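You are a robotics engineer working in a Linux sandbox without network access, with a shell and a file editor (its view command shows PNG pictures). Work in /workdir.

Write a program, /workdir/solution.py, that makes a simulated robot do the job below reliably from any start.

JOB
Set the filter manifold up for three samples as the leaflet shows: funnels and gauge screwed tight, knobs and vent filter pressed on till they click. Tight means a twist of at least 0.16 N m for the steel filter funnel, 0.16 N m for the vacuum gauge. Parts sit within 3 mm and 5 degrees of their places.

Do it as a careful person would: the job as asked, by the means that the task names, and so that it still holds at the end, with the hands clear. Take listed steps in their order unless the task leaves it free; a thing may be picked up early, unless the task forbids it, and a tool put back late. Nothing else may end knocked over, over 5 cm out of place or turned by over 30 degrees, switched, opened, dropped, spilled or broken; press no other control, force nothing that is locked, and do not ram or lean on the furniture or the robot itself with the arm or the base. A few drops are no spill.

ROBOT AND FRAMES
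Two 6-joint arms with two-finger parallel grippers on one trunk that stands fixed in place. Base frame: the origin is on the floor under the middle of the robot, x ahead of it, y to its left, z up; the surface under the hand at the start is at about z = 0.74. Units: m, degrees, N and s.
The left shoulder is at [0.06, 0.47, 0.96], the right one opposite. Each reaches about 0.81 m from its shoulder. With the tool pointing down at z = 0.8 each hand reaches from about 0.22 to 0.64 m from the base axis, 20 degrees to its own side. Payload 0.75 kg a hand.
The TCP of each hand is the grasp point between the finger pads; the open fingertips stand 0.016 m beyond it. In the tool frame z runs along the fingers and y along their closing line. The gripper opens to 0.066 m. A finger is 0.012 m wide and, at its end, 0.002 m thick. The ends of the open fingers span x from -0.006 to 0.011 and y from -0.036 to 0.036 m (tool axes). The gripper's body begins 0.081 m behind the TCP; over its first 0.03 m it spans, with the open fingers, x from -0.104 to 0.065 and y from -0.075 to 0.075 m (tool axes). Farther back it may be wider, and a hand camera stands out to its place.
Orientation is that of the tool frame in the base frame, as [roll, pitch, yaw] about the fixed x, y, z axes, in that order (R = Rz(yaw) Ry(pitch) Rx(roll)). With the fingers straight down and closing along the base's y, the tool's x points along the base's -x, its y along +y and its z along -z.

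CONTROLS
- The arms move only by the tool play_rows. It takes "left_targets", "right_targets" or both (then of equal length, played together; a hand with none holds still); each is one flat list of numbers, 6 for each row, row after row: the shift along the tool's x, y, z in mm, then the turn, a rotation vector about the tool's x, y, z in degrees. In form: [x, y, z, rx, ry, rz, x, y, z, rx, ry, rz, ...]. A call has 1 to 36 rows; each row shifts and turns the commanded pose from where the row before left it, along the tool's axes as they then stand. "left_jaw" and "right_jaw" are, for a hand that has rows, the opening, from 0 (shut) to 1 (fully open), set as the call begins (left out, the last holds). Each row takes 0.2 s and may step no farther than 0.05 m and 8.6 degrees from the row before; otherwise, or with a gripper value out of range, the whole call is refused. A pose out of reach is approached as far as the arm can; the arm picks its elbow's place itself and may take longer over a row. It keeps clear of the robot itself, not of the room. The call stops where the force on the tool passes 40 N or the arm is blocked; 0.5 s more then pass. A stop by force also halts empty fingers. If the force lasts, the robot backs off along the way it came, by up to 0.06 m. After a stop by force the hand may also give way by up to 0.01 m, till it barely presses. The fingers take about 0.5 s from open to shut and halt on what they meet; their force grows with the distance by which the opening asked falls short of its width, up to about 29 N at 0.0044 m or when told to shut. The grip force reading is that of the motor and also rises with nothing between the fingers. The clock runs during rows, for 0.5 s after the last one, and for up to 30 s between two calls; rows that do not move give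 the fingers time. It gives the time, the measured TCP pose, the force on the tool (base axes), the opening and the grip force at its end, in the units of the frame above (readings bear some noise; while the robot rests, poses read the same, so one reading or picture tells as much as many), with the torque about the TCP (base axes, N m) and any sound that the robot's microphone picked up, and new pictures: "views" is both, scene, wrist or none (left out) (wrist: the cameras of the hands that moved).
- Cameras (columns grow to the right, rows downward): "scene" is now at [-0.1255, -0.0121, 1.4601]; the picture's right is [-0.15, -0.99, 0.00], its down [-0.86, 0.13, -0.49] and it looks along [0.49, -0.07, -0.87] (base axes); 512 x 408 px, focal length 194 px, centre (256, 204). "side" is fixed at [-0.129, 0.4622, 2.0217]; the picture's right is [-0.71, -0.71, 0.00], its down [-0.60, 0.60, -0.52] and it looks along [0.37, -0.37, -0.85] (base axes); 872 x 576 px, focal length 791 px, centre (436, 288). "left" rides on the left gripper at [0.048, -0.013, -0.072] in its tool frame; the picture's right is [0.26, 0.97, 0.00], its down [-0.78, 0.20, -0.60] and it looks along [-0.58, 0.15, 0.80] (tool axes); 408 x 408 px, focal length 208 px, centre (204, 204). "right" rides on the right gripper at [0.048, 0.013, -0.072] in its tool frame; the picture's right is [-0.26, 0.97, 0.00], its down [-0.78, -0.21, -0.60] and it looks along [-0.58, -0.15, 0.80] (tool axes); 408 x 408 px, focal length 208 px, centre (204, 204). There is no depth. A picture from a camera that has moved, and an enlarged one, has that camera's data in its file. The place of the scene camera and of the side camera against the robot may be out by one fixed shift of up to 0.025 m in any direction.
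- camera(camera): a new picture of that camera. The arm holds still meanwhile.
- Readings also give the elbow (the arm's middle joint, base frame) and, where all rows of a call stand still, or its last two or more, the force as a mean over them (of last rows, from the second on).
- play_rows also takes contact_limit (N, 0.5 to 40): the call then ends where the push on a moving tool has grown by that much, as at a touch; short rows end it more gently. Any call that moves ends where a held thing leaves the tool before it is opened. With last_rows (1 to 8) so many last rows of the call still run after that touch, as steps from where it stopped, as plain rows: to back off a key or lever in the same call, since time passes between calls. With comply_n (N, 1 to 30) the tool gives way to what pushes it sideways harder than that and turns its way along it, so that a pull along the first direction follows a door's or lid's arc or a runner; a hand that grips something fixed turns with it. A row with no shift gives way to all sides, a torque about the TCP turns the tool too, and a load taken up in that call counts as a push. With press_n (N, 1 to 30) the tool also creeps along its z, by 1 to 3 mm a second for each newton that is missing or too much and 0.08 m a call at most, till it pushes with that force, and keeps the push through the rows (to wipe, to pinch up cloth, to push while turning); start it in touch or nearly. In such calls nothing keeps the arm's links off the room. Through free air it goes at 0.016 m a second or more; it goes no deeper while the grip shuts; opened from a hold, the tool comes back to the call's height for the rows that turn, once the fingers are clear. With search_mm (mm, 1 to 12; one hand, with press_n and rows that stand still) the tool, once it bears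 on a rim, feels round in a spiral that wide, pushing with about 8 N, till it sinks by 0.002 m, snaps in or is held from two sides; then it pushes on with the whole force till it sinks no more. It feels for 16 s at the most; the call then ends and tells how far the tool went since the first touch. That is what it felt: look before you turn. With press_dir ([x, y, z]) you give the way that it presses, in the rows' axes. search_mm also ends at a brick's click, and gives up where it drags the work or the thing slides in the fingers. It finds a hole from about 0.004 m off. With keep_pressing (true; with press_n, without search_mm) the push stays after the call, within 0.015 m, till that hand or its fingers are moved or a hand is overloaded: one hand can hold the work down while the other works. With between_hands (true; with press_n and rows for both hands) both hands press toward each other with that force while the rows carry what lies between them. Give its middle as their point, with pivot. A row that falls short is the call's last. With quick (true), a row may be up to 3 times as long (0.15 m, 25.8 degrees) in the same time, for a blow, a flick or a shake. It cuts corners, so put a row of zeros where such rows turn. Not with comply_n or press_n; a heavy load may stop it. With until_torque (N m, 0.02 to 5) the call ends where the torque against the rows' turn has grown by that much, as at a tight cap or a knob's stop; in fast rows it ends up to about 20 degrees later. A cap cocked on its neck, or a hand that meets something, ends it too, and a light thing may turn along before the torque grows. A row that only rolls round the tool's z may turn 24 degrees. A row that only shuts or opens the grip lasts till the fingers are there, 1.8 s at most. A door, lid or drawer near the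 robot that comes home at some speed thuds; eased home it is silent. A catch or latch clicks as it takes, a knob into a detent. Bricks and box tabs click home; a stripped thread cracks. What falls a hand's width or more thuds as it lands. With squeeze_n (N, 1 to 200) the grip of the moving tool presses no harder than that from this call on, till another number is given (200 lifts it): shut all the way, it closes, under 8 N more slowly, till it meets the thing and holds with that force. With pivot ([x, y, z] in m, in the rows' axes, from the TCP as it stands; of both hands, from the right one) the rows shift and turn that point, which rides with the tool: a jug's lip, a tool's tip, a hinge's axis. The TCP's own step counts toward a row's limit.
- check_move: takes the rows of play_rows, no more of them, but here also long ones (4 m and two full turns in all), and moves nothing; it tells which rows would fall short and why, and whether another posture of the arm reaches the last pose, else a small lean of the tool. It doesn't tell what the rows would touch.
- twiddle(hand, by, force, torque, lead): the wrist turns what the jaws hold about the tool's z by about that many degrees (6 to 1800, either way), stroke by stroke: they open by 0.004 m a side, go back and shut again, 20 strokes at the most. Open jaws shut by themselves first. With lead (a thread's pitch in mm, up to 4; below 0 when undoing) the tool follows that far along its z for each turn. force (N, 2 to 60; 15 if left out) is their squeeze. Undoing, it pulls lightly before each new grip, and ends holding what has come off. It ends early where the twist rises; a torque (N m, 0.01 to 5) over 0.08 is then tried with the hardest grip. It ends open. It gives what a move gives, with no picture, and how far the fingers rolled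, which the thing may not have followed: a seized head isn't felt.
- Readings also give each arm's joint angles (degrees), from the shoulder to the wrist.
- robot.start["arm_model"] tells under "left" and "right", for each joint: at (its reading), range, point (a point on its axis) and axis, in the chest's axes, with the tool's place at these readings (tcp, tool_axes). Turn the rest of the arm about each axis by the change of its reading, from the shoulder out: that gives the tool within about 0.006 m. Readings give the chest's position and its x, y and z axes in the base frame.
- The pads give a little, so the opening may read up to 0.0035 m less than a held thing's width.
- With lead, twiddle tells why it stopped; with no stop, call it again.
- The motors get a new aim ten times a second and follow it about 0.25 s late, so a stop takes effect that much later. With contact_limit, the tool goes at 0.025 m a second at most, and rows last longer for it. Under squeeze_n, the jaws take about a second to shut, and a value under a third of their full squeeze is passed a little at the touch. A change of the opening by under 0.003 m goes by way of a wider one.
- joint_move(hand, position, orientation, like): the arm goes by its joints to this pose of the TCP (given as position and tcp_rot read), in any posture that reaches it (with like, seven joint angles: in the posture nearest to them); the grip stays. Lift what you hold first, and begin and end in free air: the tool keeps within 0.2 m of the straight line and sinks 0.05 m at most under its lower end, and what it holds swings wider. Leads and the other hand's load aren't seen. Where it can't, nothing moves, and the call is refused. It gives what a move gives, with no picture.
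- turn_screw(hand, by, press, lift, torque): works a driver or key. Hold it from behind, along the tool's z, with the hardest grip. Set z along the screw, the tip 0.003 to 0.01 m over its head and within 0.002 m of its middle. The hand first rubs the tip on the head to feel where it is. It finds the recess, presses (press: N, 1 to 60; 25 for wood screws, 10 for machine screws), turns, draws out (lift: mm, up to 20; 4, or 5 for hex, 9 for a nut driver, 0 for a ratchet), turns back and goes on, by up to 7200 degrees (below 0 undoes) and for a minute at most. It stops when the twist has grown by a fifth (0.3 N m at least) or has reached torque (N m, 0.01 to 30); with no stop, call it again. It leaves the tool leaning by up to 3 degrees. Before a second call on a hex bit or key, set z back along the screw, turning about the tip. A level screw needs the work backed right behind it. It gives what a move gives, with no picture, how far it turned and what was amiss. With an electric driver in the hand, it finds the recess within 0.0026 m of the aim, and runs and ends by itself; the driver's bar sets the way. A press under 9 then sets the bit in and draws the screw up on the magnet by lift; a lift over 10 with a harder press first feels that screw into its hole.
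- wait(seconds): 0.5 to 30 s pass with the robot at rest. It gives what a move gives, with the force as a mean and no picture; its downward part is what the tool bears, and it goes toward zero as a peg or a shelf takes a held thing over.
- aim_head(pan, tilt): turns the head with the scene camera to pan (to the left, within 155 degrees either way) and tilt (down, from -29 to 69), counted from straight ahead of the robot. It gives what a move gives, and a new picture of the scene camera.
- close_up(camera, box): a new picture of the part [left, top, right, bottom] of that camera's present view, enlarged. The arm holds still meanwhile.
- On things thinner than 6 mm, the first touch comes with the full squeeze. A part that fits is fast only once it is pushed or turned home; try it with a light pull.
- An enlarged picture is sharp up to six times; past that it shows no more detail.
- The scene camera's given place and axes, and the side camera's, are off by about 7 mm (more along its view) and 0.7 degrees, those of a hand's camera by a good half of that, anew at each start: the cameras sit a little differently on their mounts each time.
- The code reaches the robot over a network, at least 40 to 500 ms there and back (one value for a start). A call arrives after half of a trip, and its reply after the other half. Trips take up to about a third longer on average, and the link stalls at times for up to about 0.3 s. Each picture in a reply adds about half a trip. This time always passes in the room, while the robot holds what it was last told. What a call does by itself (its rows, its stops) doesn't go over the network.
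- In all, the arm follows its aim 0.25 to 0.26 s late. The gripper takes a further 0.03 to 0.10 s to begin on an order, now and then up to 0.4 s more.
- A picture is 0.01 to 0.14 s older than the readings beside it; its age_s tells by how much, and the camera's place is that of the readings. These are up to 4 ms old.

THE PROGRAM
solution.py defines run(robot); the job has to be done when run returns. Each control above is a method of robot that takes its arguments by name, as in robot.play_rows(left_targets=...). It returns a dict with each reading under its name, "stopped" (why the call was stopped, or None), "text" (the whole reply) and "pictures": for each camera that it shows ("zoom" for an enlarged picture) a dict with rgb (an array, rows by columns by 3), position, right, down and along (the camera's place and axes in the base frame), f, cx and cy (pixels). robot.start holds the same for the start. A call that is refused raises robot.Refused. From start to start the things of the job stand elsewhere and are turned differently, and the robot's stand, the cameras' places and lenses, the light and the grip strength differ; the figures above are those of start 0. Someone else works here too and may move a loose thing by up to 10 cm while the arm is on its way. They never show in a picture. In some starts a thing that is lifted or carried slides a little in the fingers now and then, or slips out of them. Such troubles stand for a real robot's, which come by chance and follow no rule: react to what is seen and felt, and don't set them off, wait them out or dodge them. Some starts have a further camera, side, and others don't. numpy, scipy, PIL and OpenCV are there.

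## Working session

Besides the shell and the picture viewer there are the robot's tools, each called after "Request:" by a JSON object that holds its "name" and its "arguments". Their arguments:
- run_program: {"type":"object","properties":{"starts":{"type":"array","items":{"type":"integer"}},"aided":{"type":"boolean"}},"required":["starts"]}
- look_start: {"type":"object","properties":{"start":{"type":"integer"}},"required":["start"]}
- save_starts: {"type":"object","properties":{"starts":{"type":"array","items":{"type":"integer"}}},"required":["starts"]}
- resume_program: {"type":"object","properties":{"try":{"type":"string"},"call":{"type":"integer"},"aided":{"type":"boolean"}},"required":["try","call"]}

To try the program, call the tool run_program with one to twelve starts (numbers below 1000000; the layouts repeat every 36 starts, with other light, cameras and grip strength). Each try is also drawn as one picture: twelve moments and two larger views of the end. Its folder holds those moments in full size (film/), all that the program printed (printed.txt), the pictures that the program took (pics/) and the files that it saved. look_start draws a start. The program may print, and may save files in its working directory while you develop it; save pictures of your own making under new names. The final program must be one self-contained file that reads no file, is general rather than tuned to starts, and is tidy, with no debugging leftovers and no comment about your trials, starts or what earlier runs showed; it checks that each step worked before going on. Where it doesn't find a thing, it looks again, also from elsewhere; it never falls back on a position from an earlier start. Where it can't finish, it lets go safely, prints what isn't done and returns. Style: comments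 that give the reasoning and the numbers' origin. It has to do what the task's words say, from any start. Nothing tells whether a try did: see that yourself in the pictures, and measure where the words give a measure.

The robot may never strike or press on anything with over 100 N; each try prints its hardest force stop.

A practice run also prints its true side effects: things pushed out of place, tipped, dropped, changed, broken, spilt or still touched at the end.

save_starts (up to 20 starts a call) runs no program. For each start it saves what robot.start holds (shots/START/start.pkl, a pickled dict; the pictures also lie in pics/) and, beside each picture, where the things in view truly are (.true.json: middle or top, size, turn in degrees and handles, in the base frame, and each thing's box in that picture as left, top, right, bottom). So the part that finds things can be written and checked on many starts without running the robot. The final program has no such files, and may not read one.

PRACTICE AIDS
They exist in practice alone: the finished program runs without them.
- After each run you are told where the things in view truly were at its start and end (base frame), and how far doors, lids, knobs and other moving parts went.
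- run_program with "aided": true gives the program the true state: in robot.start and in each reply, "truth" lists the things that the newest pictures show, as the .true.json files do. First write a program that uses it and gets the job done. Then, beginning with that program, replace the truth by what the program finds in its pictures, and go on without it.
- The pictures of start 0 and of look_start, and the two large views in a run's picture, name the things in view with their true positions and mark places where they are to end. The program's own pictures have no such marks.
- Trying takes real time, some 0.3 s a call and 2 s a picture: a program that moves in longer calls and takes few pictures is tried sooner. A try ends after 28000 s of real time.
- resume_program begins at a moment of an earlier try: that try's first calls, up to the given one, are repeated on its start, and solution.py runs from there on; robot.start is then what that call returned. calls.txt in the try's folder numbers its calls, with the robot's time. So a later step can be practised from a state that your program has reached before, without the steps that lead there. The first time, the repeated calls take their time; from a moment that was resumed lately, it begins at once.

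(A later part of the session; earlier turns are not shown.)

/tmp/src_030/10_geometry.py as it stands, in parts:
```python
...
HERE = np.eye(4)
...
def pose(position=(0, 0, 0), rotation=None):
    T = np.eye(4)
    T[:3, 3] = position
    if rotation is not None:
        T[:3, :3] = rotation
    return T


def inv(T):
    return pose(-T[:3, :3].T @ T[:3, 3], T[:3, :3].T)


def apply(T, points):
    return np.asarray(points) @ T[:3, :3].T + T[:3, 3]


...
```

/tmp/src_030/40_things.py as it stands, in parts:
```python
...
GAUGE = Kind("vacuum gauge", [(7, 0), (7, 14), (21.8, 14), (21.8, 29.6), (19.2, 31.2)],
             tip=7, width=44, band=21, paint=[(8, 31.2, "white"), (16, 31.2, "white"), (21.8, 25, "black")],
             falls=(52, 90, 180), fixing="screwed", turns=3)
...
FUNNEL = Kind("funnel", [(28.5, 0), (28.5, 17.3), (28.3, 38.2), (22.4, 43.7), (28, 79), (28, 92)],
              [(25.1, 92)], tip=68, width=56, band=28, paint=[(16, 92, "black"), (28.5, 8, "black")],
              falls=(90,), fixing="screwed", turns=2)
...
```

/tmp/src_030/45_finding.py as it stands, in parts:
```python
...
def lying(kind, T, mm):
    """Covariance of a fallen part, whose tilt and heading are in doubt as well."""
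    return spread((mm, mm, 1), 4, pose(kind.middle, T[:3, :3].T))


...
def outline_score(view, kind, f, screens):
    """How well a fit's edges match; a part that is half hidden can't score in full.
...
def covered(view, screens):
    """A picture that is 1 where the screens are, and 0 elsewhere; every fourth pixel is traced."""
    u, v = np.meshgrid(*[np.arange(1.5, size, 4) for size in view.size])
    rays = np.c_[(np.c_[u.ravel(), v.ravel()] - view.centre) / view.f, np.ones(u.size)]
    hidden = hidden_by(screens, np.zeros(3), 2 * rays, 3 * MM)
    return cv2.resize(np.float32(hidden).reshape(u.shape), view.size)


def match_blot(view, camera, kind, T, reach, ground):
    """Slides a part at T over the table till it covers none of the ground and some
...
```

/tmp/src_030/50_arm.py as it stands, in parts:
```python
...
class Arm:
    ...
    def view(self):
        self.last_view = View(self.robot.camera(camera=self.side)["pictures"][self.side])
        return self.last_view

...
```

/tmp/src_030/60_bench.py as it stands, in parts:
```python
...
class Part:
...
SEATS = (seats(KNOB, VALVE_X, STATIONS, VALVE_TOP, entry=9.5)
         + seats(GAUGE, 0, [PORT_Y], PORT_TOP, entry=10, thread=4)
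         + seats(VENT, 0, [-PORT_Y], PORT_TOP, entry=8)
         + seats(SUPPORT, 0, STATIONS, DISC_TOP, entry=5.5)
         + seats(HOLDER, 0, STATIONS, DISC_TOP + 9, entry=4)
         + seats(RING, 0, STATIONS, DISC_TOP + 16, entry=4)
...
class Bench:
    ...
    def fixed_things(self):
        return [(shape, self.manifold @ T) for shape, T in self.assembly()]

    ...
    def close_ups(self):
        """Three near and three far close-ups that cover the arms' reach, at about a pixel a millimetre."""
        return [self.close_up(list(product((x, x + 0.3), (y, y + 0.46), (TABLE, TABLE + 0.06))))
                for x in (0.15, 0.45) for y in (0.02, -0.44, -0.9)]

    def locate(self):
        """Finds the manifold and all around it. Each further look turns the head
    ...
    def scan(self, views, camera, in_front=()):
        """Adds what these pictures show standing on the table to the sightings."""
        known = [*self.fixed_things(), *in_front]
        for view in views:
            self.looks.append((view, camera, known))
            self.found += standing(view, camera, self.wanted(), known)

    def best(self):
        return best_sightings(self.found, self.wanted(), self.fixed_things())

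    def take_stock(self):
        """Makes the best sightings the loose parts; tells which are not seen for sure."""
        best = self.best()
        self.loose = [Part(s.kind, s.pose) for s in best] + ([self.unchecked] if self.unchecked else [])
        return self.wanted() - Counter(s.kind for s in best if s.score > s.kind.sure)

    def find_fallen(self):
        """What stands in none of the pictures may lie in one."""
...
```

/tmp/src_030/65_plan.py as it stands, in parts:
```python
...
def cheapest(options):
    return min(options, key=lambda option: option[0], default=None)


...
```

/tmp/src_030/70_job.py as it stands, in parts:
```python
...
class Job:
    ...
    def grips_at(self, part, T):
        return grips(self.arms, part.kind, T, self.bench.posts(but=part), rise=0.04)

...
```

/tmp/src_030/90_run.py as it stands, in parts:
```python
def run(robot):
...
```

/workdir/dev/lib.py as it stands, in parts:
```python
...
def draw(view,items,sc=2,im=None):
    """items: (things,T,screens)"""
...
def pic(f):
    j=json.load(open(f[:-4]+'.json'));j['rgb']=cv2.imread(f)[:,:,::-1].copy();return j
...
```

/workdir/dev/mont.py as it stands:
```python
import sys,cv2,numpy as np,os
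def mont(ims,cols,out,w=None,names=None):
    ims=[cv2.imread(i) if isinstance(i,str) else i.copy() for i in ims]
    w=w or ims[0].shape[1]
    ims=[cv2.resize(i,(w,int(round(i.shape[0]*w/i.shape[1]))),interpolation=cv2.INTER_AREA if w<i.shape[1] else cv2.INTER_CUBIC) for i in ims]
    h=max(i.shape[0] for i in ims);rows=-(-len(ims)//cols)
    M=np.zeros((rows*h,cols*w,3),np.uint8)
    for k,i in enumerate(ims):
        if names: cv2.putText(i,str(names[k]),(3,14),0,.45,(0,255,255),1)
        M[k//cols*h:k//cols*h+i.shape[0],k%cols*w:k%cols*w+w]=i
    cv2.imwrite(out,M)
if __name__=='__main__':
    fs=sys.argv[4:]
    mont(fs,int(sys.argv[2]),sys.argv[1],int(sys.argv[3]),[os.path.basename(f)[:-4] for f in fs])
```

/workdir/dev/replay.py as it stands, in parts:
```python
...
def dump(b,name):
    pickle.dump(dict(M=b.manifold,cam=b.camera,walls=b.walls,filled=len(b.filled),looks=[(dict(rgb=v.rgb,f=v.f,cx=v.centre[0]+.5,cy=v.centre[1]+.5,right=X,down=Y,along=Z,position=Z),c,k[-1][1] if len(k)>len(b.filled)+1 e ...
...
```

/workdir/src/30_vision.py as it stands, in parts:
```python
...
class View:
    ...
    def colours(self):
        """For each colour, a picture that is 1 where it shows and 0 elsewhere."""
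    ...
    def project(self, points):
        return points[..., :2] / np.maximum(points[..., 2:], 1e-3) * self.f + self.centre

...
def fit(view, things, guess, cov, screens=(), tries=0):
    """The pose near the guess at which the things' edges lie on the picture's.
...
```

View /tmp/a.png

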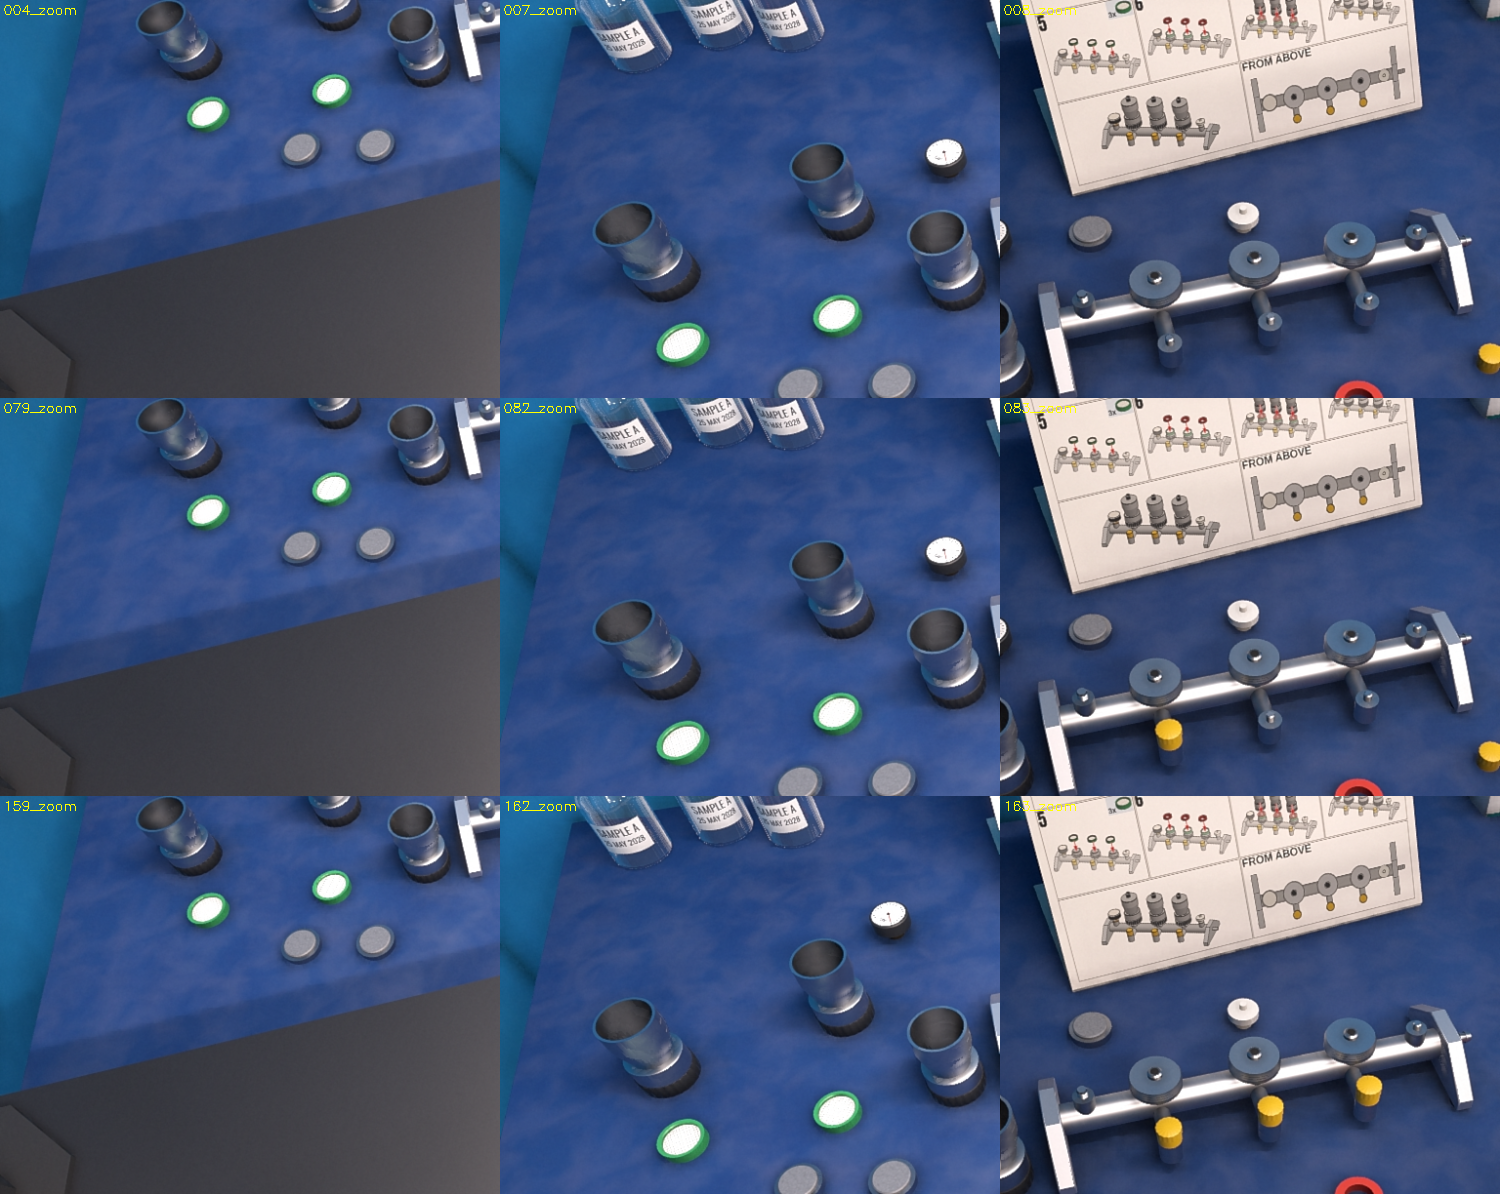

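View /tmp/b.png

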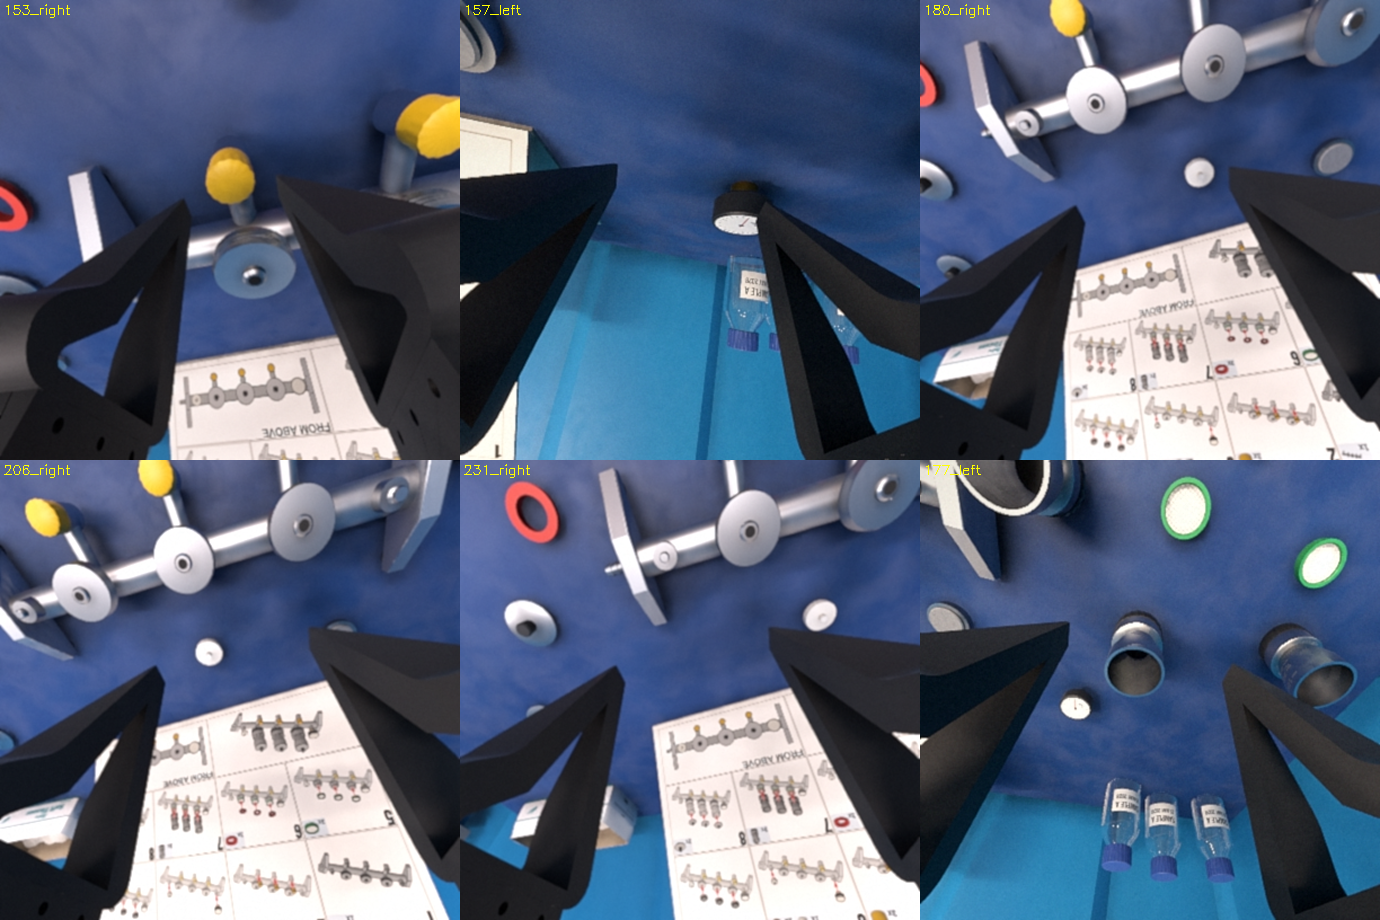

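```bash
cd /workdir/dev; cat > off.py <<'EOF'
"""Rebuilds a Job offline from the pictures of an unaided run."""
from lib import *
class Pics:
    class Refused(Exception): pass
    def __init__(s,d,start):
        s.d=d;s.start=start;s.queue=[]
    def load(s,first): s.queue=['%s/pics/%03d_zoom.png'%(s.d,first+i) for i in range(6)]
    def aim_head(s,**k): return dict(pictures=dict(scene=pic(s.d+'/pics/003_scene.png')))
    def close_up(s,**k): return dict(pictures=dict(zoom=pic(s.queue.pop(0))))
def rebuild(d,first=None,filled=0):
    start=pickle.load(open('/workdir/shots/%s/start.pkl'%d.split('start')[-1],'rb'))
    r=Pics(d,start);job=Job(r);b=job.bench
    r.load(4);b.locate()
    if first:
        b.filled=list(SEATS[:filled]);r.load(first);views=b.close_ups()
        b.looks,b.found=[],[];b.scan(views,b.camera);print('missing',[k.name for k in b.take_stock().elements()])
    return job
EOF
cat > t83.py <<'EOF'
from off import *
job=rebuild('/workdir/runs/036_start1030',159,3);b=job.bench
for s in b.best(): print(s.kind.name,round(s.score,2),s.pose[:3,3])
g=[p for p in b.loose if p.kind is GAUGE][0]
print('grips',len(job.grips_at(g,g.pose)))
for p in list(b.loose):
    if p is not g and norm(p.pose[:2,3]-g.pose[:2,3])<.25:
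        b.loose.remove(p);t=job.grips_at(g,g.pose);print('without',p.kind.name,p.pose[:2,3],len(t),t and (round(cheapest(t).cost,1),cheapest(t).tilt));b.loose.append(p)
EOF
ls ../shots | tr '\n' ' '; cat ../src/50_arm.py
```

```text
0 1 10 11 12 13 14 15 16 17 2 3 4 5 6 7 8 9 # --------------------------------------------------------------------------
# The arms
# --------------------------------------------------------------------------

# From robot.start["arm_model"]. Joints: base turn, shoulder, elbow, forearm
# roll, wrist bend, tool roll. Poses here count from the shoulder.
UPPER_ARM, FOREARM, HAND = np.array([0.05955, 0, 0.3]), 0.3, 0.1997
JOINT_RANGE = np.array([(-120, -100, 27, -80, 14, -165), (120, 69.3, 172, 80, 122, 165)])
DOWN = np.diag([-1.0, 1, -1])
FLANGE = turn(Y, -90) @ DOWN


def forward(q):
    R = turn(Z, q[0]) @ turn(Y, q[1])
    elbow = R @ UPPER_ARM
    R = R @ turn(Y, q[2] - 90)
    wrist = elbow + R[:, 0] * FOREARM
    R = R @ turn(X, q[3]) @ turn(Y, q[4]) @ turn(X, q[5])
    return pose(wrist + R[:, 0] * HAND, R @ FLANGE)


def inverse(T):
    """The elbow-up joints for a pose. Out of reach, the arm comes out stretched,
    which is beyond JOINT_RANGE."""
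    wrist = T[:3, 3] - HAND * T[:3, 2]
    a, d = norm(UPPER_ARM), norm(wrist)
    base, rise, crook, upper, lower = np.degrees([
        np.arctan2(wrist[1], wrist[0]), np.arcsin(wrist[2] / d), np.arcsin(UPPER_ARM[2] / a),
        np.arccos(min(1, (a * a + d * d - FOREARM ** 2) / (2 * a * d))),
        np.arccos(min(1, (FOREARM ** 2 + d * d - a * a) / (2 * FOREARM * d)))])
    shoulder, slope = crook - rise - upper, lower - rise
    R = (turn(Z, base) @ turn(Y, slope)).T @ T[:3, :3] @ FLANGE.T
    hand = np.arctan2(R[1, 0], -R[2, 0]), np.arccos(R[0, 0].clip(-1, 1)), np.arctan2(R[0, 1], R[0, 2])
    return np.r_[base, shoulder, slope + 90 - shoulder, np.degrees(hand)]


def in_range(q):
    return bool(np.all((q >= JOINT_RANGE[0]) & (q <= JOINT_RANGE[1])))


def row_length(a, b):
    """The step between two postures, as a share of what a row may hold (50 mm, 0.15 rad)."""
    step = to_step(inv(forward(a)) @ forward(b))
    return max(norm(step[:3]) / 0.05, norm(step[3:]) / 0.15)


def row_ends(length):
    """The shares of a way, so many full rows long, at which its rows end. They
    start gently and die away, so that no joint coasts beyond where it is led."""
    left, step = [0.0], 0.012
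    while left[-1] < length or len(left) < 2:
        left.append(left[-1] + step)
        step = min(2.2 * step, 1, max(0.2, 0.55 * (length - left[-1])))
    return 1 - np.array(left[-2::-1]) / left[-1]


class Arm:
    """One arm: where its tool truly is, and how to get it to a true pose."""

    # What the joints' offsets leave unexplained; it changes with the posture.
    SLACK = spread(1.0, 0.25)

    def __init__(self, robot, side):
        self.robot, self.side = robot, side
        self.sign = 1 if side == "left" else -1
        self.shoulder = SHOULDER * (1, self.sign, 1)
        # Drawn in and turned aside, out of the scene camera's view of the table.
        self.parked = np.array([8 if side == "left" else -45, -18, 121, 0, 77, 0])
        # The camera's stated place on the hand, till find_camera knows better.
        self.mount = pose((0.0483, -self.sign * 0.0128, -0.072),
                          turn(Z, self.sign * 165.18) @ turn(Y, 36.64) @ turn(Z, -90))
        # A Kalman filter learns from the hand camera how the readings err: the
        # shoulder's shift against the scene camera's frame (m), an offset for
        # each joint (degrees), and the slack. The doubts begin as wide as the stated errors.
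        self.errors = np.zeros(15)
        self.cov = block_diag(np.diag(np.square([0.018, 0.018, 0.005, 0.8, 1, 1, 3, 3, 3])), self.SLACK)
        # What moves have taught about sag and play, beyond the usual values.
        self.more_sag, self.more_play = np.zeros(6), np.zeros(6)
        self.load = None  # the part in the fingers,
        self.held = None  # its pose in the tool frame,
        self.grip = None  # and the grip by which it was taken
        self.q, self.last_view, self.heard = None, None, ""
        self.note(robot.start)
        self.lose_aim()

    # ---- Readings and what they truly mean

    def note(self, reply):
        self.reply = reply
        self.heard += str(reply.get("heard", ""))
        rotation = Rotation.from_euler("xyz", reply[self.side + "_tcp_rot"], degrees=True).as_matrix()
        q = inverse(pose(reply[self.side + "_position"] - self.shoulder, rotation))
        if self.q is not None:
            # What was learnt of the slack fades over some 60 degrees of joint travel.
            kept = np.exp(-norm(q - self.q) / 60)
            fade = np.r_[np.ones(9), np.full(6, kept)]
            self.errors *= fade
            self.cov *= np.outer(fade, fade)
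            self.cov[9:, 9:] += (1 - kept ** 2) * self.SLACK
        self.q = q
        self.opening = reply[self.side + "_grip_width"]

    def true_pose(self, q, errors=None):
        errors = self.errors if errors is None else errors
        return pose(self.shoulder + errors[:3]) @ forward(q + errors[3:9]) @ to_pose(errors[9:])

    def joints(self, T):
        T = pose(-self.shoulder - self.errors[:3]) @ T @ inv(to_pose(self.errors[9:]))
        return inverse(T) - self.errors[3:9]

    @property
    def tool(self):
        return self.true_pose(self.q)

    @property
    def camera(self):
        return self.tool @ self.mount

    @property
    def twist(self):
        """The torque that resists a clockwise turn, seen from above."""
        return -np.dot(self.reply[self.side + "_ft_torque"], self.tool[:3, 2])

    @property
    def click(self):
        """The last sound of a snap fit: "snap" as it takes, "pop" as it comes loose."""
        sounds = [word for word in ("snap", "pop") if word in self.heard]
        return max(sounds, key=self.heard.rfind, default=None)

    # ---- Looking

    def view(self):
        self.last_view = View(self.robot.camera(camera=self.side)["pictures"][self.side])
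        return self.last_view

    def find_camera(self, views):
        """Finds how the camera sits on the hand, from where it sees the fingers. Their
        long edges also fit from 7 mm too near or too far, so several distances compete."""
        guesses = [self.mount @ pose(Z * back * MM) for back in (-12, -4, 4, 12)]
        fits = [fit(view, [(fingers(self.opening), HERE)], inv(T), spread(4, 0.3, T), tries=120)
                for view, T in product(views, guesses)]
        best = max(fits, key=lambda f: f.share)
        if best.share < 0.65:
            raise Trouble(f"the {self.side} camera does not show the fingers")
        self.mount = inv(best.T)

    def screens(self, things):
        """The fingers, their load and these things, in the camera's frame."""
        own = [(fingers(self.opening), HERE)] + ([(self.load.kind.shape, self.held)] if self.load else [])
        hand, world = inv(self.mount), inv(self.camera)
        return [(shape, hand @ T) for shape, T in own] + [(shape, world @ T) for shape, T in things]

    def sway(self, T):
        """How each of the filter's errors seems to move a thing at T."""
        back = inv(self.tool)
        steps = [to_step(back @ self.true_pose(self.q, self.errors + 1e-5 * e)) for e in np.eye(15)]
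        return -carry(inv(back @ T)) @ np.transpose(steps) / 1e-5

    def sight(self, view, things, T, doubt, others, tries):
        """Fits things that are believed at T, give or take the covariance doubt."""
        J = self.sway(T)
        cov = J @ self.cov @ J.T + doubt
        return fit(view, things, inv(self.camera) @ T, cov, self.screens(others), tries)

    def learn(self, f, T, doubt):
        """Takes the arm's share of what a sighting showed; gives the things' new pose."""
        J = self.sway(T)
        before = J @ self.cov @ J.T + doubt
        gain = self.cov @ J.T @ np.linalg.inv(before)
        self.errors = self.errors + gain @ to_step(inv(T) @ self.camera @ f.T)
        self.cov = self.cov - gain @ (before - f.cov) @ gain.T
        self.cov = (self.cov + self.cov.T) / 2
        return self.camera @ f.T

    # ---- Moving

    def sag(self, q):
        """Degrees by which the joints hang beyond their aim; the shoulder's grows with the reach."""
        return self.more_sag + (0, 2.35 * norm(forward(q)[:2, 3]), 0.5, 0, 0, 0)

    def play(self, q):
        """Degrees by which friction stops the joints short of where they would hang."""
        return self.more_play + (0.22, 1.45 * norm(forward(q)[:2, 3]), 0.48, 0.12, 0.15, 0.25)

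    def lose_aim(self):
        """Assumes the aim under which the joints would rest where they are."""
        self.aim, self.aim_known = self.q - self.sag(self.q), False

    def set_aim(self, q):
        """Rows count from the pose last commanded, which no reading tells and a
        stop changes. A joint move to a pose close by makes it known again."""
        T = forward(q)
        # The readings count seven joints, of which the third is idle, and mirror the left arm's.
        like = np.insert(q * (-self.sign, 1, 1, -self.sign, 1, -self.sign), 2, 0)
        self.note(self.robot.joint_move(
            hand=self.side, position=(T[:3, 3] + self.shoulder).tolist(), like=like.tolist(),
            orientation=Rotation.from_matrix(T[:3, :3]).as_euler("xyz", degrees=True).tolist()))
        self.aim, self.aim_known = q, True

    def rows(self, aims, opening=None, **options):
        """Plays one row to each of these joint aims; tells whether all were played."""
        if opening is not None:
            options[self.side + "_jaw"] = min(1.0, opening / FULLY_OPEN)
        # A row that is too long is split.
        aims = [q for a, b in zip([self.aim, *aims], aims)
                for q in np.linspace(a, b, 2 + int(row_length(a, b) / 0.97))[1:]]
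        for first in range(0, len(aims), 36):
            some = list(aims[first:first + 36])
            poses = [forward(q) for q in [self.aim] + some]
            steps = np.array([to_step(inv(a) @ b) for a, b in zip(poses, poses[1:])])
            targets = np.c_[steps[:, :3] / MM, np.degrees(steps[:, 3:])]
            options[self.side + "_targets"] = targets.ravel().tolist()
            self.note(self.robot.play_rows(**options))
            self.aim = some[-1]
            if self.reply["stopped"] or "out of reach" in self.reply["text"]:
                self.lose_aim()
                return False
        return True

    def leads(self, stops):
        """The aims that lead the joints to these stops, each from ahead by its
        play, after one that takes the play up; and the ways that they last pull."""
        if not self.aim_known:
            self.relax()
        pull, aims = np.zeros(6), []
        for before, q in zip([self.q, *stops], stops):
            pull = np.clip(pull + (q - before) / 0.03, -1, 1)
            if not aims:
                aims.append(before - self.sag(before) + pull * self.play(before))
            aims.append(q - self.sag(q) + pull * self.play(q))
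        return aims, pull

    def follow(self, path, free=True, **options):
        """Follows a path of joints at three quarters of full speed."""
        path = np.vstack([self.q, path])
        way = np.cumsum([0] + [row_length(a, b) / 0.75 for a, b in zip(path, path[1:])])
        ends = row_ends(way[-1]) * way[-1]
        aims, pull = self.leads(np.transpose([np.interp(ends, way, joint) for joint in path.T]))
        if not self.rows(aims, **options):
            raise Trouble(f"the {self.side} hand was stopped: {self.reply['stopped'] or 'out of reach'}")
        if free:
            # In free air the miss corrects sag and play, but only in part, since friction scatters.
            miss = np.clip(self.q - path[-1], -1, 1)
            self.more_sag = np.clip(self.more_sag + 0.45 * miss * abs(pull), -2, 2)
            self.more_play = np.clip(self.more_play - 0.12 * miss * pull, -0.12, 0.4)

    def line(self, goal, start=None):
        """The joints along the straight way to a pose."""
        start = self.tool if start is None else start
        step = to_step(inv(start) @ goal)
        count = 1 + int(max(norm(step[:3]) / 0.008, norm(step[3:]) / 0.07))
        return [self.joints(start @ to_pose(step * (i + 1) / count)) for i in range(count)]

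    def move(self, goal, **options):
        self.follow(self.line(goal), **options)

    def steer(self, goal, within, free=True):
        """Friction makes small moves miss by a millimetre or so; this goes on till
        the miss is within so many mm, sideways and in height, or the tool bears on something."""
        # In free air a stretched arm can hunt to and fro by 4 mm, so later tries settle for less.
        for leeway in (1, 1, 1, 1.4, 1.8, 2.2, 2.6) if free else (1, 1, 1, 1):
            self.move(goal, free=free)
            miss = (self.tool - goal)[:3, 3] / MM / leeway
            # Friction alone reads up to 15 N.
            borne = miss[2] > 0 and self.reply[self.side + "_wrist_force"][2] > 20
            if borne or (norm(miss[:2]) < within[0] and abs(miss[2]) < within[1]):
                break

    def press(self, newtons, rows):
        """Pushes straight down, then eases off to the aim that would just have led the tool there.
        Eased off any more, the arm may pull by 4 N, which opens a snap fit."""
        self.rows([self.aim] * rows, press_n=newtons, press_dir=(-self.tool[2, :3]).tolist())
        aims, _ = self.leads([self.joints(raised(self.tool, -0.5 * MM))])
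        self.set_aim(aims[0])

    def relax(self):
        """Takes all push and twist off the tool."""
        self.lose_aim()
        self.set_aim(self.aim)

    def jaws(self, opening, squeeze=200):
        """Still rows cover the gripper's delay and its travel, which is slower under a limit."""
        if not self.aim_known:
            self.relax()
        self.rows([self.aim] * (3 if squeeze == 200 else 5), opening, squeeze_n=squeeze)

    def grips(self, kind):
        """The pads give, so that the opening reads some 1.5 mm under the width."""
        return abs(self.opening + 1.5 * MM - kind.width) < 4 * MM
```

Request:
{"name": "save_starts", "arguments": {"starts": [1030,1031]}}

```text
shots/1030: start.pkl, pics/000_scene.true.json, pics/000_right.true.json, pics/000_left.true.json, pics/000_side.true.json
shots/1031: start.pkl, pics/000_scene.true.json, pics/000_right.true.json, pics/000_left.true.json, pics/000_side.true.json
```

```bash
cd /workdir/dev; time python t83.py; cd /workdir/runs/036_start1031/pics; python /workdir/dev/mont.py /tmp/a.png 3 460 621_zoom.png 639_right.png 665_right.png 635_left.png 688_left.png 608_left.png; nproc
```

```text
missing ['funnel lid']
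seal ring 0.98 [ 0.3237 -0.4445  0.74  ]
seal ring 0.96 [ 0.3938 -0.4581  0.74  ]
seal ring 0.96 [ 0.3102 -0.2429  0.74  ]
membrane holder 0.8 [ 0.2999 -0.0579  0.74  ]
membrane holder 0.75 [0.4156 0.1893 0.74  ]
filter support 0.75 [0.3224 0.1412 0.74  ]
membrane holder 0.73 [0.4202 0.3373 0.74  ]
filter support 0.7 [0.3402 0.2268 0.74  ]
vent filter 0.67 [ 0.5593 -0.1996  0.74  ]
funnel 0.66 [0.5454 0.1767 0.74  ]
filter support 0.66 [ 0.5868 -0.0416  0.74  ]
funnel 0.64 [0.4227 0.0694 0.74  ]
funnel 0.61 [0.5116 0.3573 0.74  ]
vacuum gauge 0.6 [0.6618 0.1166 0.74  ]
funnel lid 0.58 [ 0.3365 -0.6209  0.74  ]
funnel lid 0.49 [ 0.4845 -0.5289  0.74  ]
grips 0
without funnel [0.5454 0.1767] 7 (np.float64(4.4), 37)
without filter support [ 0.5868 -0.0416] 0 []
without funnel [0.4227 0.0694] 0 []
2
real	0m30.198s
user	0m27.736s
sys	0m2.311s
```

View /tmp/a.png

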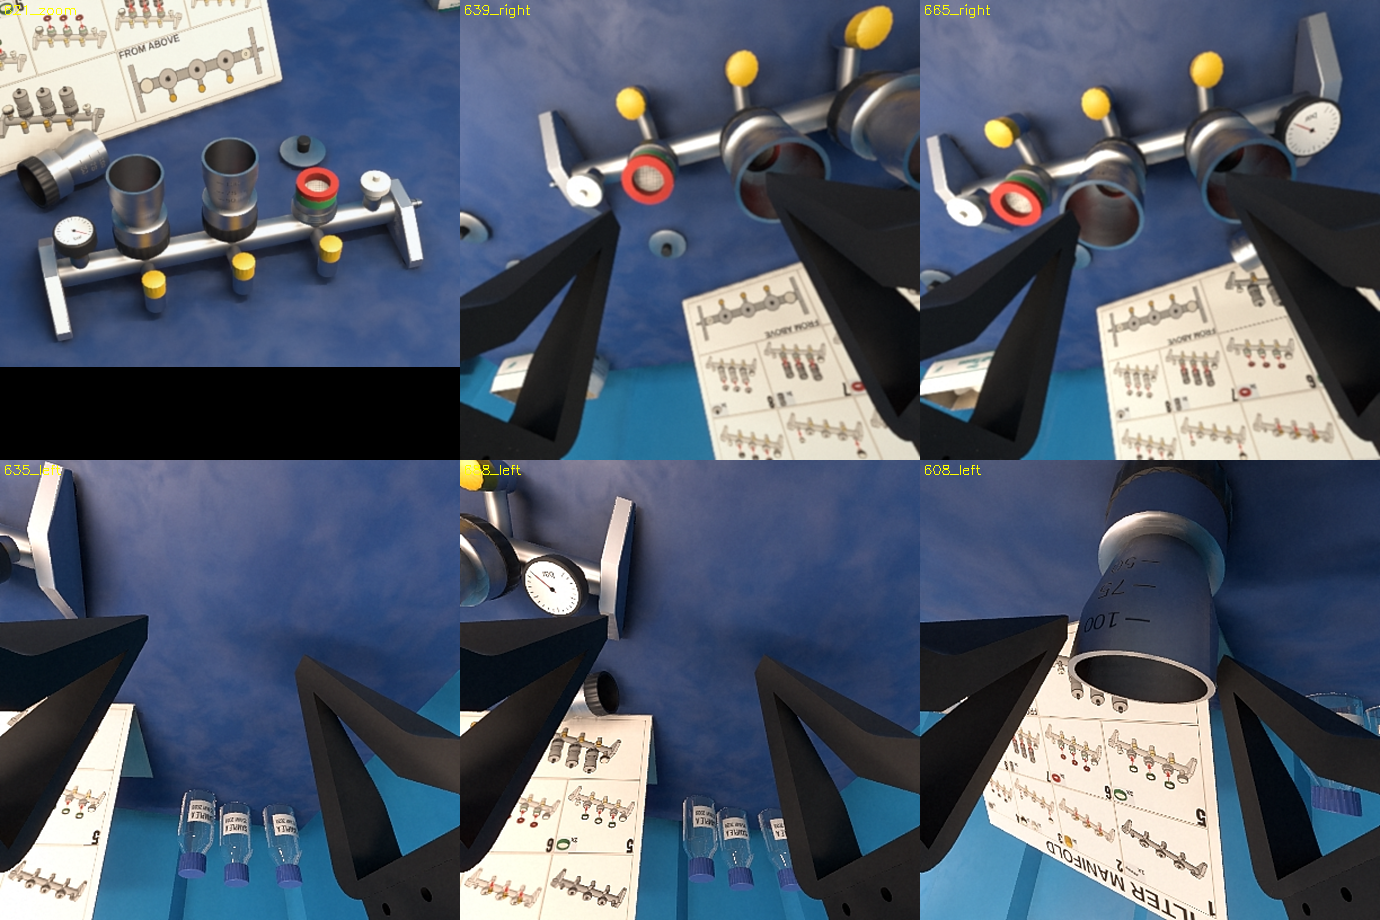

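```bash
cd /workdir/dev; cat > t84.py <<'EOF'
from off import *
job=rebuild('/workdir/runs/036_start1031',617,16);b=job.bench
print('manifold',b.manifold[:3,3],'edge',b.edge)
t=time.time();b.find_fallen();print('t',time.time()-t)
for s in sorted([s for s in b.found if s.kind is FUNNEL],key=lambda s:-s.score)[:6]: print(round(s.score,2),apply(s.pose,FUNNEL.middle),s.pose[:3,2])
for s in b.best(): print(s.kind.name,round(s.score,2),s.pose[:3,3])
w=b.walls[(abs(b.walls[:,1]+.1)<.2)]
for y in np.arange(-.3,.1,.04):
    k=w[abs(w[:,1]-y)<.015]
    if len(k): print(round(y,2),k[:,0].min(),end=' | ')
v=b.looks[4][0];s=max([s for s in b.found if s.kind is FUNNEL],key=lambda s:s.score)
cv2.imwrite('/tmp/a.png',draw(s.view,[([(FUNNEL.shape,HERE)],inv(s.camera)@s.pose,[(sh,inv(s.camera)@T) for sh,T in b.fixed_things()])]))
pickle.dump(dict(M=b.manifold,edge=b.edge,walls=b.walls,cam=b.camera,loose=[(KINDS.index(p.kind),p.pose) for p in b.loose],f=s.pose),open('/tmp/c1031.pkl','wb'))
EOF
python t84.py; cat e12.py e13.py e14.py | head -120; ls looks | wc -l; ls ../runs | cut -c1-3 | uniq -c | tail -14 | tr '\n' ' '
```

```text
missing ['funnel']
manifold [ 0.4941 -0.191   0.74  ] edge 0.27000000000000013
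t 7.347038269042969
0.23 [ 0.3045 -0.8922  0.7682] [-0.9453 -0.2914 -0.1466]
0.23 [ 0.635  -0.0099  0.7688] [ 0.6397 -0.7606 -0.111 ]
0.19 [ 0.6447 -0.0104  0.7684] [ 0.6296 -0.7729 -0.0789]
0.19 [0.6427 0.0118 0.7691] [ 0.2867  0.9222 -0.2597]
0.18 [ 0.3042 -0.8912  0.7685] [-0.9443 -0.2941 -0.1475]
0.18 [ 0.6386 -0.0017  0.7687] [-0.4723  0.8812  0.0212]
funnel lid 0.73 [ 0.633  -0.3219  0.74  ]
funnel lid 0.69 [ 0.5271 -0.5933  0.74  ]
funnel lid 0.68 [ 0.6283 -0.5734  0.74  ]
-0.3 0.77 | -0.26 0.76 | -0.22 0.75 | -0.18 0.74 | -0.14 0.74 | -0.1 0.73 | -0.06 0.72 | -0.02 0.71 | 0.02 0.7 | # injected faults
def experiment(robot):
    done=Counter();old=Job.inspect
    def inspect(job,arm,seat):
        done[seat.kind]+=1
        if done[seat.kind]==1: raise Trouble('INJECTED after '+seat.kind.name)
        old(job,arm,seat)
    Job.inspect=inspect
    rows=Arm.rows;cnt=Counter()
    def new(arm,aims,opening=None,**o):
        r=rows(arm,aims,opening,**o)
        if 'until_torque' in o:
            cnt[arm.load.kind]+=1
            if cnt[arm.load.kind] in (3,14): raise Trouble('INJECTED in screwing')
        return r
    Arm.rows=new
    def peek(job,seat):
        if job.failed or job.bench.unchecked or seat.kind in (KNOB,HOLDER,RING): return
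        b,kind=job.bench,seat.kind;_, arm, tilt, yaw = cheapest(job.puts(seat))
        above = raised(b.place(seat), seat.entry + kind.height - kind.tip + 0.02)
        job.travel(arm, arm.joints(tool_for(above, yaw, grip_pose(kind, tilt))), open_for(kind))
        job.sight_seat(arm, seat, False);print('   fit PEEK',short(kind),bool(b.unchecked))
        if b.unchecked: b.loose.remove(b.unchecked);b.unchecked=None
    before(Job,'install',peek)
    _run(robot);_tilted()
# let go of loads at random points of the way, to exercise the recovery
def experiment(robot):
    rng=np.random.default_rng(int(abs(robot.start['left_position'][0]*1e4+robot.start['right_position'][1]*1e7)))
    follow=Arm.follow;drops=Counter()
    def new(arm,path,free=True,**o):
        who=sys._getframe(1).f_code.co_name,sys._getframe(2).f_code.co_name
        if arm.load and who[0]=='travel' and who[1] in('lower','put_down'):
            k=len(sys._getframe(1).f_locals['self'].bench.filled)
            if not drops[k] and rng.random()<0.3:
                drops[k]+=1;n=max(2,int(len(path)*rng.uniform(.15,.95)))
                follow(arm,path[:n],free,**o);arm.rows([arm.aim]*4,open_for(arm.load.kind));arm.jaws(0)
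                raise Trouble('INJECTED drop of %s'%short(arm.load.kind))
        return follow(arm,path,free,**o)
    Arm.follow=new
    _run(robot);_tilted()
# the knobs only
def experiment(robot):
    inst=Job.install
    def install(job,seat):
        if seat.kind is not KNOB: raise SystemExit
        return inst(job,seat)
    Job.install=install
    try: _run(robot)
    except SystemExit: pass
16
     12 023       2 024       2 025      12 026       4 027       3 028      12 029      12 030       8 031      10 032       1 033      12 034      12 035      12 036 
```

```bash
cd /workdir; cat src/10_geometry.py | grep -A1 "^def " | grep -v "^--" | cut -c1-150; grep -n "def \|^class " src/20_shapes.py src/30_vision.py; sed -n 560,580p runs/036_start1031/calls.txt | tr '\n' ';'; echo; sed -n 128,150p runs/036_start1030/calls.txt | tr '\n' ';'
```

```text
def turn(axis, degrees):
    return cv2.Rodrigues(np.radians(degrees) * axis)[0]
def pose(position=(0, 0, 0), rotation=None):
    T = np.eye(4)
def inv(T):
    return pose(-T[:3, :3].T @ T[:3, 3], T[:3, :3].T)
def apply(T, points):
    return np.asarray(points) @ T[:3, :3].T + T[:3, 3]
def to_pose(step):
    """The pose of a step: three shifts (m) and a rotation vector (rad)."""
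def to_step(T):
    return np.r_[T[:3, 3], Rotation.from_matrix(T[:3, :3]).as_rotvec()]
def raised(T, height):
    return pose(Z * height) @ T
def unit(v):
    return v / (np.linalg.norm(v, axis=-1, keepdims=True) + 1e-12)
def lean(T):
    """Degrees between the z axis of a pose and that of its frame."""
def swing(a, b):
    """The least rotation that takes direction a to direction b."""
def levelled(T, height):
    """The pose set upright at a height."""
def carry(T):
    """Maps a small step in the frame T to the same step in T's parent."""
def spread(mm, degrees, about=None):
    """Covariance of a small step, from its deviations along/about the axes."""
src/20_shapes.py:5:class Turned:
src/20_shapes.py:9:    def __init__(self, profile, circles=(), at=(0, 0, 0), axis=Z, ends=True):
src/20_shapes.py:15:    def edges(self, eye, gap):
src/20_shapes.py:36:    def hides(self, eye, points, margin):
src/20_shapes.py:60:class Block:
src/20_shapes.py:64:    def __init__(self, corners, lines=()):
src/20_shapes.py:69:    def edges(self, eye, gap):
src/20_shapes.py:74:    def hides(self, eye, points, margin):
src/20_shapes.py:81:def along_line(a, b, gap):
src/20_shapes.py:87:def hidden_by(things, eye, points, margin):
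src/20_shapes.py:98:def visible_edges(things, eye, gap):
src/30_vision.py:20:class View:
src/30_vision.py:23:    def __init__(self, picture):
src/30_vision.py:40:    def colours(self):
src/30_vision.py:54:    def project(self, points):
src/30_vision.py:57:    def ray(self, pixel):
src/30_vision.py:60:    def shows(self, pixels, border=2):
src/30_vision.py:63:    def trace(self, T, points, ways):
src/30_vision.py:69:    def edge_offsets(self, at, normals, reach):
src/30_vision.py:87:    def field(self):
src/30_vision.py:96:    def shift_scores(self, at, normals, reach):
src/30_vision.py:108:def sample(image, pixels):
src/30_vision.py:113:def peaks(score, apart, count):
src/30_vision.py:126:def outline(view, things, T, screens=(), pixels=3.0):
src/30_vision.py:140:def refine(view, points, ways, T, guess, cov, reaches):
src/30_vision.py:166:def fit(view, things, guess, cov, screens=(), tries=0):
src/30_vision.py:187:        def slide(step):
560 1341.8 s play_rows;561 1342.7 s joint_move;562 1344.6 s play_rows;563 1347.1 s play_rows;564 1353.0 s play_rows;565 1353.2 s close_up;566 1353.4 s close_up;567 1353.8 s close_up;568 1354.1 s close_up;569 1354.4 s close_up;570 1354.7 s close_up;571 1364.8 s play_rows;572 1365.0 s camera;573 1371.3 s play_rows;574 1371.5 s camera;575 1376.5 s play_rows;576 1376.7 s camera;577 1381.6 s play_rows;578 1381.8 s camera;579 1388.9 s play_rows;580 1393.7 s play_rows;
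128 370.1 s play_rows;129 370.3 s camera;130 377.6 s play_rows;131 384.9 s play_rows;132 385.1 s camera;133 392.4 s play_rows;134 392.6 s close_up;135 392.8 s close_up;136 393.1 s close_up;137 393.4 s close_up;138 393.7 s close_up;139 394.0 s close_up;140 404.9 s play_rows;141 405.1 s camera;142 411.5 s play_rows;143 411.7 s camera;144 417.6 s play_rows;145 417.8 s camera;146 425.5 s play_rows;147 430.3 s play_rows;148 430.5 s camera;149 435.4 s play_rows;150 435.6 s camera;
```

```bash
cd /workdir/dev; sed -n 20,53p ../src/30_vision.py; sed -n 126,202p ../src/30_vision.py; cat > t85.py <<'EOF'
from off import *
job=rebuild('/workdir/runs/036_start1031',617,16);b=job.bench
b.find_fallen()
ims=[]
for s in sorted([s for s in b.found if s.kind is FUNNEL and s.pose[0,3]>.5],key=lambda s:-s.score)[:3]:
    sc=[(sh,inv(s.camera)@T) for sh,T in b.fixed_things()]
    f=fit(s.view,[(FUNNEL.shape,HERE)],inv(s.camera)@s.pose,lying(FUNNEL,s.pose,1),sc)
    ground=np.maximum(s.view.colours['table'],covered(s.view,sc))
    print(round(s.score,2),'share',f.share,f.count,'outl',outline_score(s.view,FUNNEL,f,sc),'match',match_blot(s.view,s.camera,FUNNEL,s.pose,0,ground)[0],s.view.size)
    p=Part(FUNNEL,s.pose);job.left.errors[:2]=job.right.errors[:2]=.009
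    print('  grips',[(g.arm.side,g.tilt,round(g.cost,1)) for g in job.grips_at(p,p.pose)])
    im=draw(s.view,[([(FUNNEL.shape,HERE)],inv(s.camera)@s.pose,sc)],3)
    c=(s.view.project(apply(inv(s.camera)@s.pose,FUNNEL.middle))*3).astype(int)
    x0=max(0,min(c[0]-220,im.shape[1]-440));ims.append(im[c[1]-200:c[1]+200,x0:x0+440])
mont(ims,3,'/tmp/a.png')
EOF
python t85.py
```

```text
class View:
    """A picture with its pinhole model and its colour gradients."""

    def __init__(self, picture):
        self.rgb = np.asarray(picture["rgb"])
        self.f = picture["f"]
        # Pixel centres lie half a pixel inside the corner that cx, cy count from.
        self.centre = np.array([picture["cx"], picture["cy"]]) - 0.5
        self.size = np.array(self.rgb.shape[1::-1])
        axes = np.c_[picture["right"], picture["down"], picture["along"]]
        self.told = pose(picture["position"], Rotation.from_matrix(axes).as_matrix())
        # The square root gives edges in the shade as much say as those in the glare.
        tone = cv2.GaussianBlur(np.sqrt(self.rgb.astype(np.float32) + 10), (0, 0), 0.8)
        self.gx = cv2.Scharr(tone, cv2.CV_32F, 1, 0) / 32
        self.gy = cv2.Scharr(tone, cv2.CV_32F, 0, 1) / 32
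        self.power = (self.gx ** 2 + self.gy ** 2).sum(2)
        # Most pixels are on no edge, so the median gradient is the grain.
        self.faint = max(0.2, 2.5 * float(np.sqrt(np.median(self.power))))

    @cached_property
    def colours(self):
        """For each colour, a picture that is 1 where it shows and 0 elsewhere."""
        r, g, b = cv2.split(cv2.GaussianBlur(self.rgb.astype(np.float32), (0, 0), 0.7))
        bright = np.maximum(r, np.maximum(g, b)).clip(0, 255)
        shade = np.dstack([(r - g) / (bright + 20), (b - g) / (bright + 20), bright])
        found = {name: cv2.inRange(shade, *bounds) / np.float32(255) for name, bounds in COLOURS.items()}
        # Glare may bleach a knob's top. A dark spot in the yellow is the bore in its underside.
        patch = np.ones((11, 11))
        yellow = np.where(g > 248, cv2.dilate(found["yellow"], patch, iterations=2), found["yellow"])
        found["yellow"] = yellow * (bright > 0.85 * cv2.morphologyEx(bright, cv2.MORPH_CLOSE, patch))
        # The blue table turns mauve where it mirrors the lamp.
        found["table"] = np.maximum(found["blue"], found["mauve"])
        return found | {"not " + name: 1 - found[name] for name in ("table", "green")}

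def outline(view, things, T, screens=(), pixels=3.0):
    """Edge points of the things that the view should show, pixels apart.
    screens are other things, posed in the camera's frame, that may be in the way."""
    eye = inv(T)[:3, 3]
    near = min(norm(apply(P, body.frame[:3, 3]) - eye) if isinstance(body, Turned)
               else norm(apply(P, body.corners[0]) - eye)
               for shape, P in things for body in shape)
    points, ways = visible_edges(things, eye, max(0.5 * MM, pixels * near / view.f))
    ahead = apply(T, points)
    keep = (ahead[:, 2] > 0.015) & view.shows(view.project(ahead))
    keep[keep] = ~hidden_by(screens, np.zeros(3), ahead[keep], 1.2 * MM)
    return points[keep], ways[keep]


def refine(view, points, ways, T, guess, cov, reaches):
    """Gauss-Newton on the distances to the nearest edges, held by the guess."""
    hold = np.linalg.inv(cov)
    # Neighbouring points err alike, so that a whole outline is worth about 40
    # independent readings of 0.35 px.
    worth = min(1.0, 40 / len(points)) / 0.35 ** 2
    for reach in reaches:
        at, normals = view.trace(T, points, ways)
        miss = view.edge_offsets(at, normals, reach)
        found = np.isfinite(miss)
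        miss, p, n = miss[found], points[found], normals[found]
        c = apply(T, p)
        push = np.c_[n, -(n * c[:, :2]).sum(1) / c[:, 2]] * (view.f / c[:, 2:]) @ T[:3, :3]
        J = np.c_[push, np.cross(p, push)]
        off = to_step(inv(guess) @ T)
        step = np.zeros(6)
        for _ in range(4):
            w = worth / (1 + ((miss - J @ step) / (0.4 * reach)) ** 2) ** 2
            info = hold + J.T @ (J * w[:, None])
            step = np.linalg.solve(info, J.T @ (w * miss) - hold @ off)
        T = T @ to_pose(step)
    count = int((abs(miss - J @ step) < 0.8).sum())
    off = to_step(inv(guess) @ T)
    return Fit(T, np.linalg.inv(info), count / len(points), count, np.sqrt(off @ hold @ off))


def fit(view, things, guess, cov, screens=(), tries=0):
    """The pose near the guess at which the things' edges lie on the picture's.
    With tries, so many poses drawn from the covariance are slid over the picture
    first, and the best of them compete."""
    nothing = Fit(guess, cov, 0.0, 0, 0.0)
    points, ways = outline(view, things, guess, screens, 5.0)
    if len(points) < 8:
        return nothing
    starts = [guess]
    if tries:
        middle = points.mean(0)
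        at = view.project(apply(guess, middle))
        J = np.array([view.project(apply(guess @ to_pose(e * 1e-5), middle)) - at
                      for e in np.eye(6)]).T / 1e-5
        scatter = J @ cov @ J.T
        reach = int(np.clip(3 * np.sqrt(scatter.diagonal().max()), 6, 60))
        # A shift in the picture is made by the step that the covariance finds cheapest.
        gain = cov @ J.T @ np.linalg.inv(scatter)
        draws = np.random.default_rng(0).standard_normal((tries, 6)) @ np.linalg.cholesky(cov).T
        draws[0] = 0

        def slide(step):
            score = view.shift_scores(*view.trace(guess @ to_pose(step), points, ways), reach)
            return [(value, step + gain @ (spot - reach)) for spot, value in peaks(score, 4, 2)]

        slid = sorted((s for step in draws - draws @ (gain @ J).T for s in slide(step)), key=lambda s: -s[0])
        # From close by an outline changes as it shifts, so the very best is slid once more.
        steps = [step for _, step in slid[:2 + tries // 6]] + [step for _, step in slide(slid[0][1])]
        starts += [guess @ to_pose(step) for step in steps]
    rough = [refine(view, points, ways, T, guess, cov, (6, 5, 4, 3, 2.5)) for T in starts]
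    best = max(rough, key=lambda r: r.share - 0.002 * r.surprise ** 2)
    points, ways = outline(view, things, best.T, screens)
    if len(points) < 8:
        return nothing
    return refine(view, points, ways, best.T, guess, cov, (4, 3, 2.5, 2, 2))


missing ['funnel']
0.23 share 0.5166666666666667 31 outl 0.2873327991320251 match 0.4608586 [512 408]
  grips []
0.19 share 0.5 25 outl 0.25383654128340477 match 0.4429414 [512 408]
  grips []
0.19 share 0.47619047619047616 20 outl 0.21987316976102156 match 0.45369464 [512 408]
  grips []Traceback (most recent call last):
  File "/workdir/dev/t85.py", line 15, in <module>
    mont(ims,3,'/tmp/a.png')
    ~~~~^^^^^^^^^^^^^^^^^^^^
  File "/workdir/dev/mont.py", line 5, in mont
    ims=[cv2.resize(i,(w,int(round(i.shape[0]*w/i.shape[1]))),interpolation=cv2.INTER_AREA if w<i.shape[1] else cv2.INTER_CUBIC) for i in ims]
         ~~~~~~~~~~^^^^^^^^^^^^^^^^^^^^^^^^^^^^^^^^^^^^^^^^^^^^^^^^^^^^^^^^^^^^^^^^^^^^^^^^^^^^^^^^^^^^^^^^^^^^^^^^^^^^^^^^^^^^^
cv2.error: OpenCV(4.12.0) /io/opencv/modules/imgproc/src/resize.cpp:4208: error: (-215:Assertion failed) !ssize.empty() in function 'resize'
```

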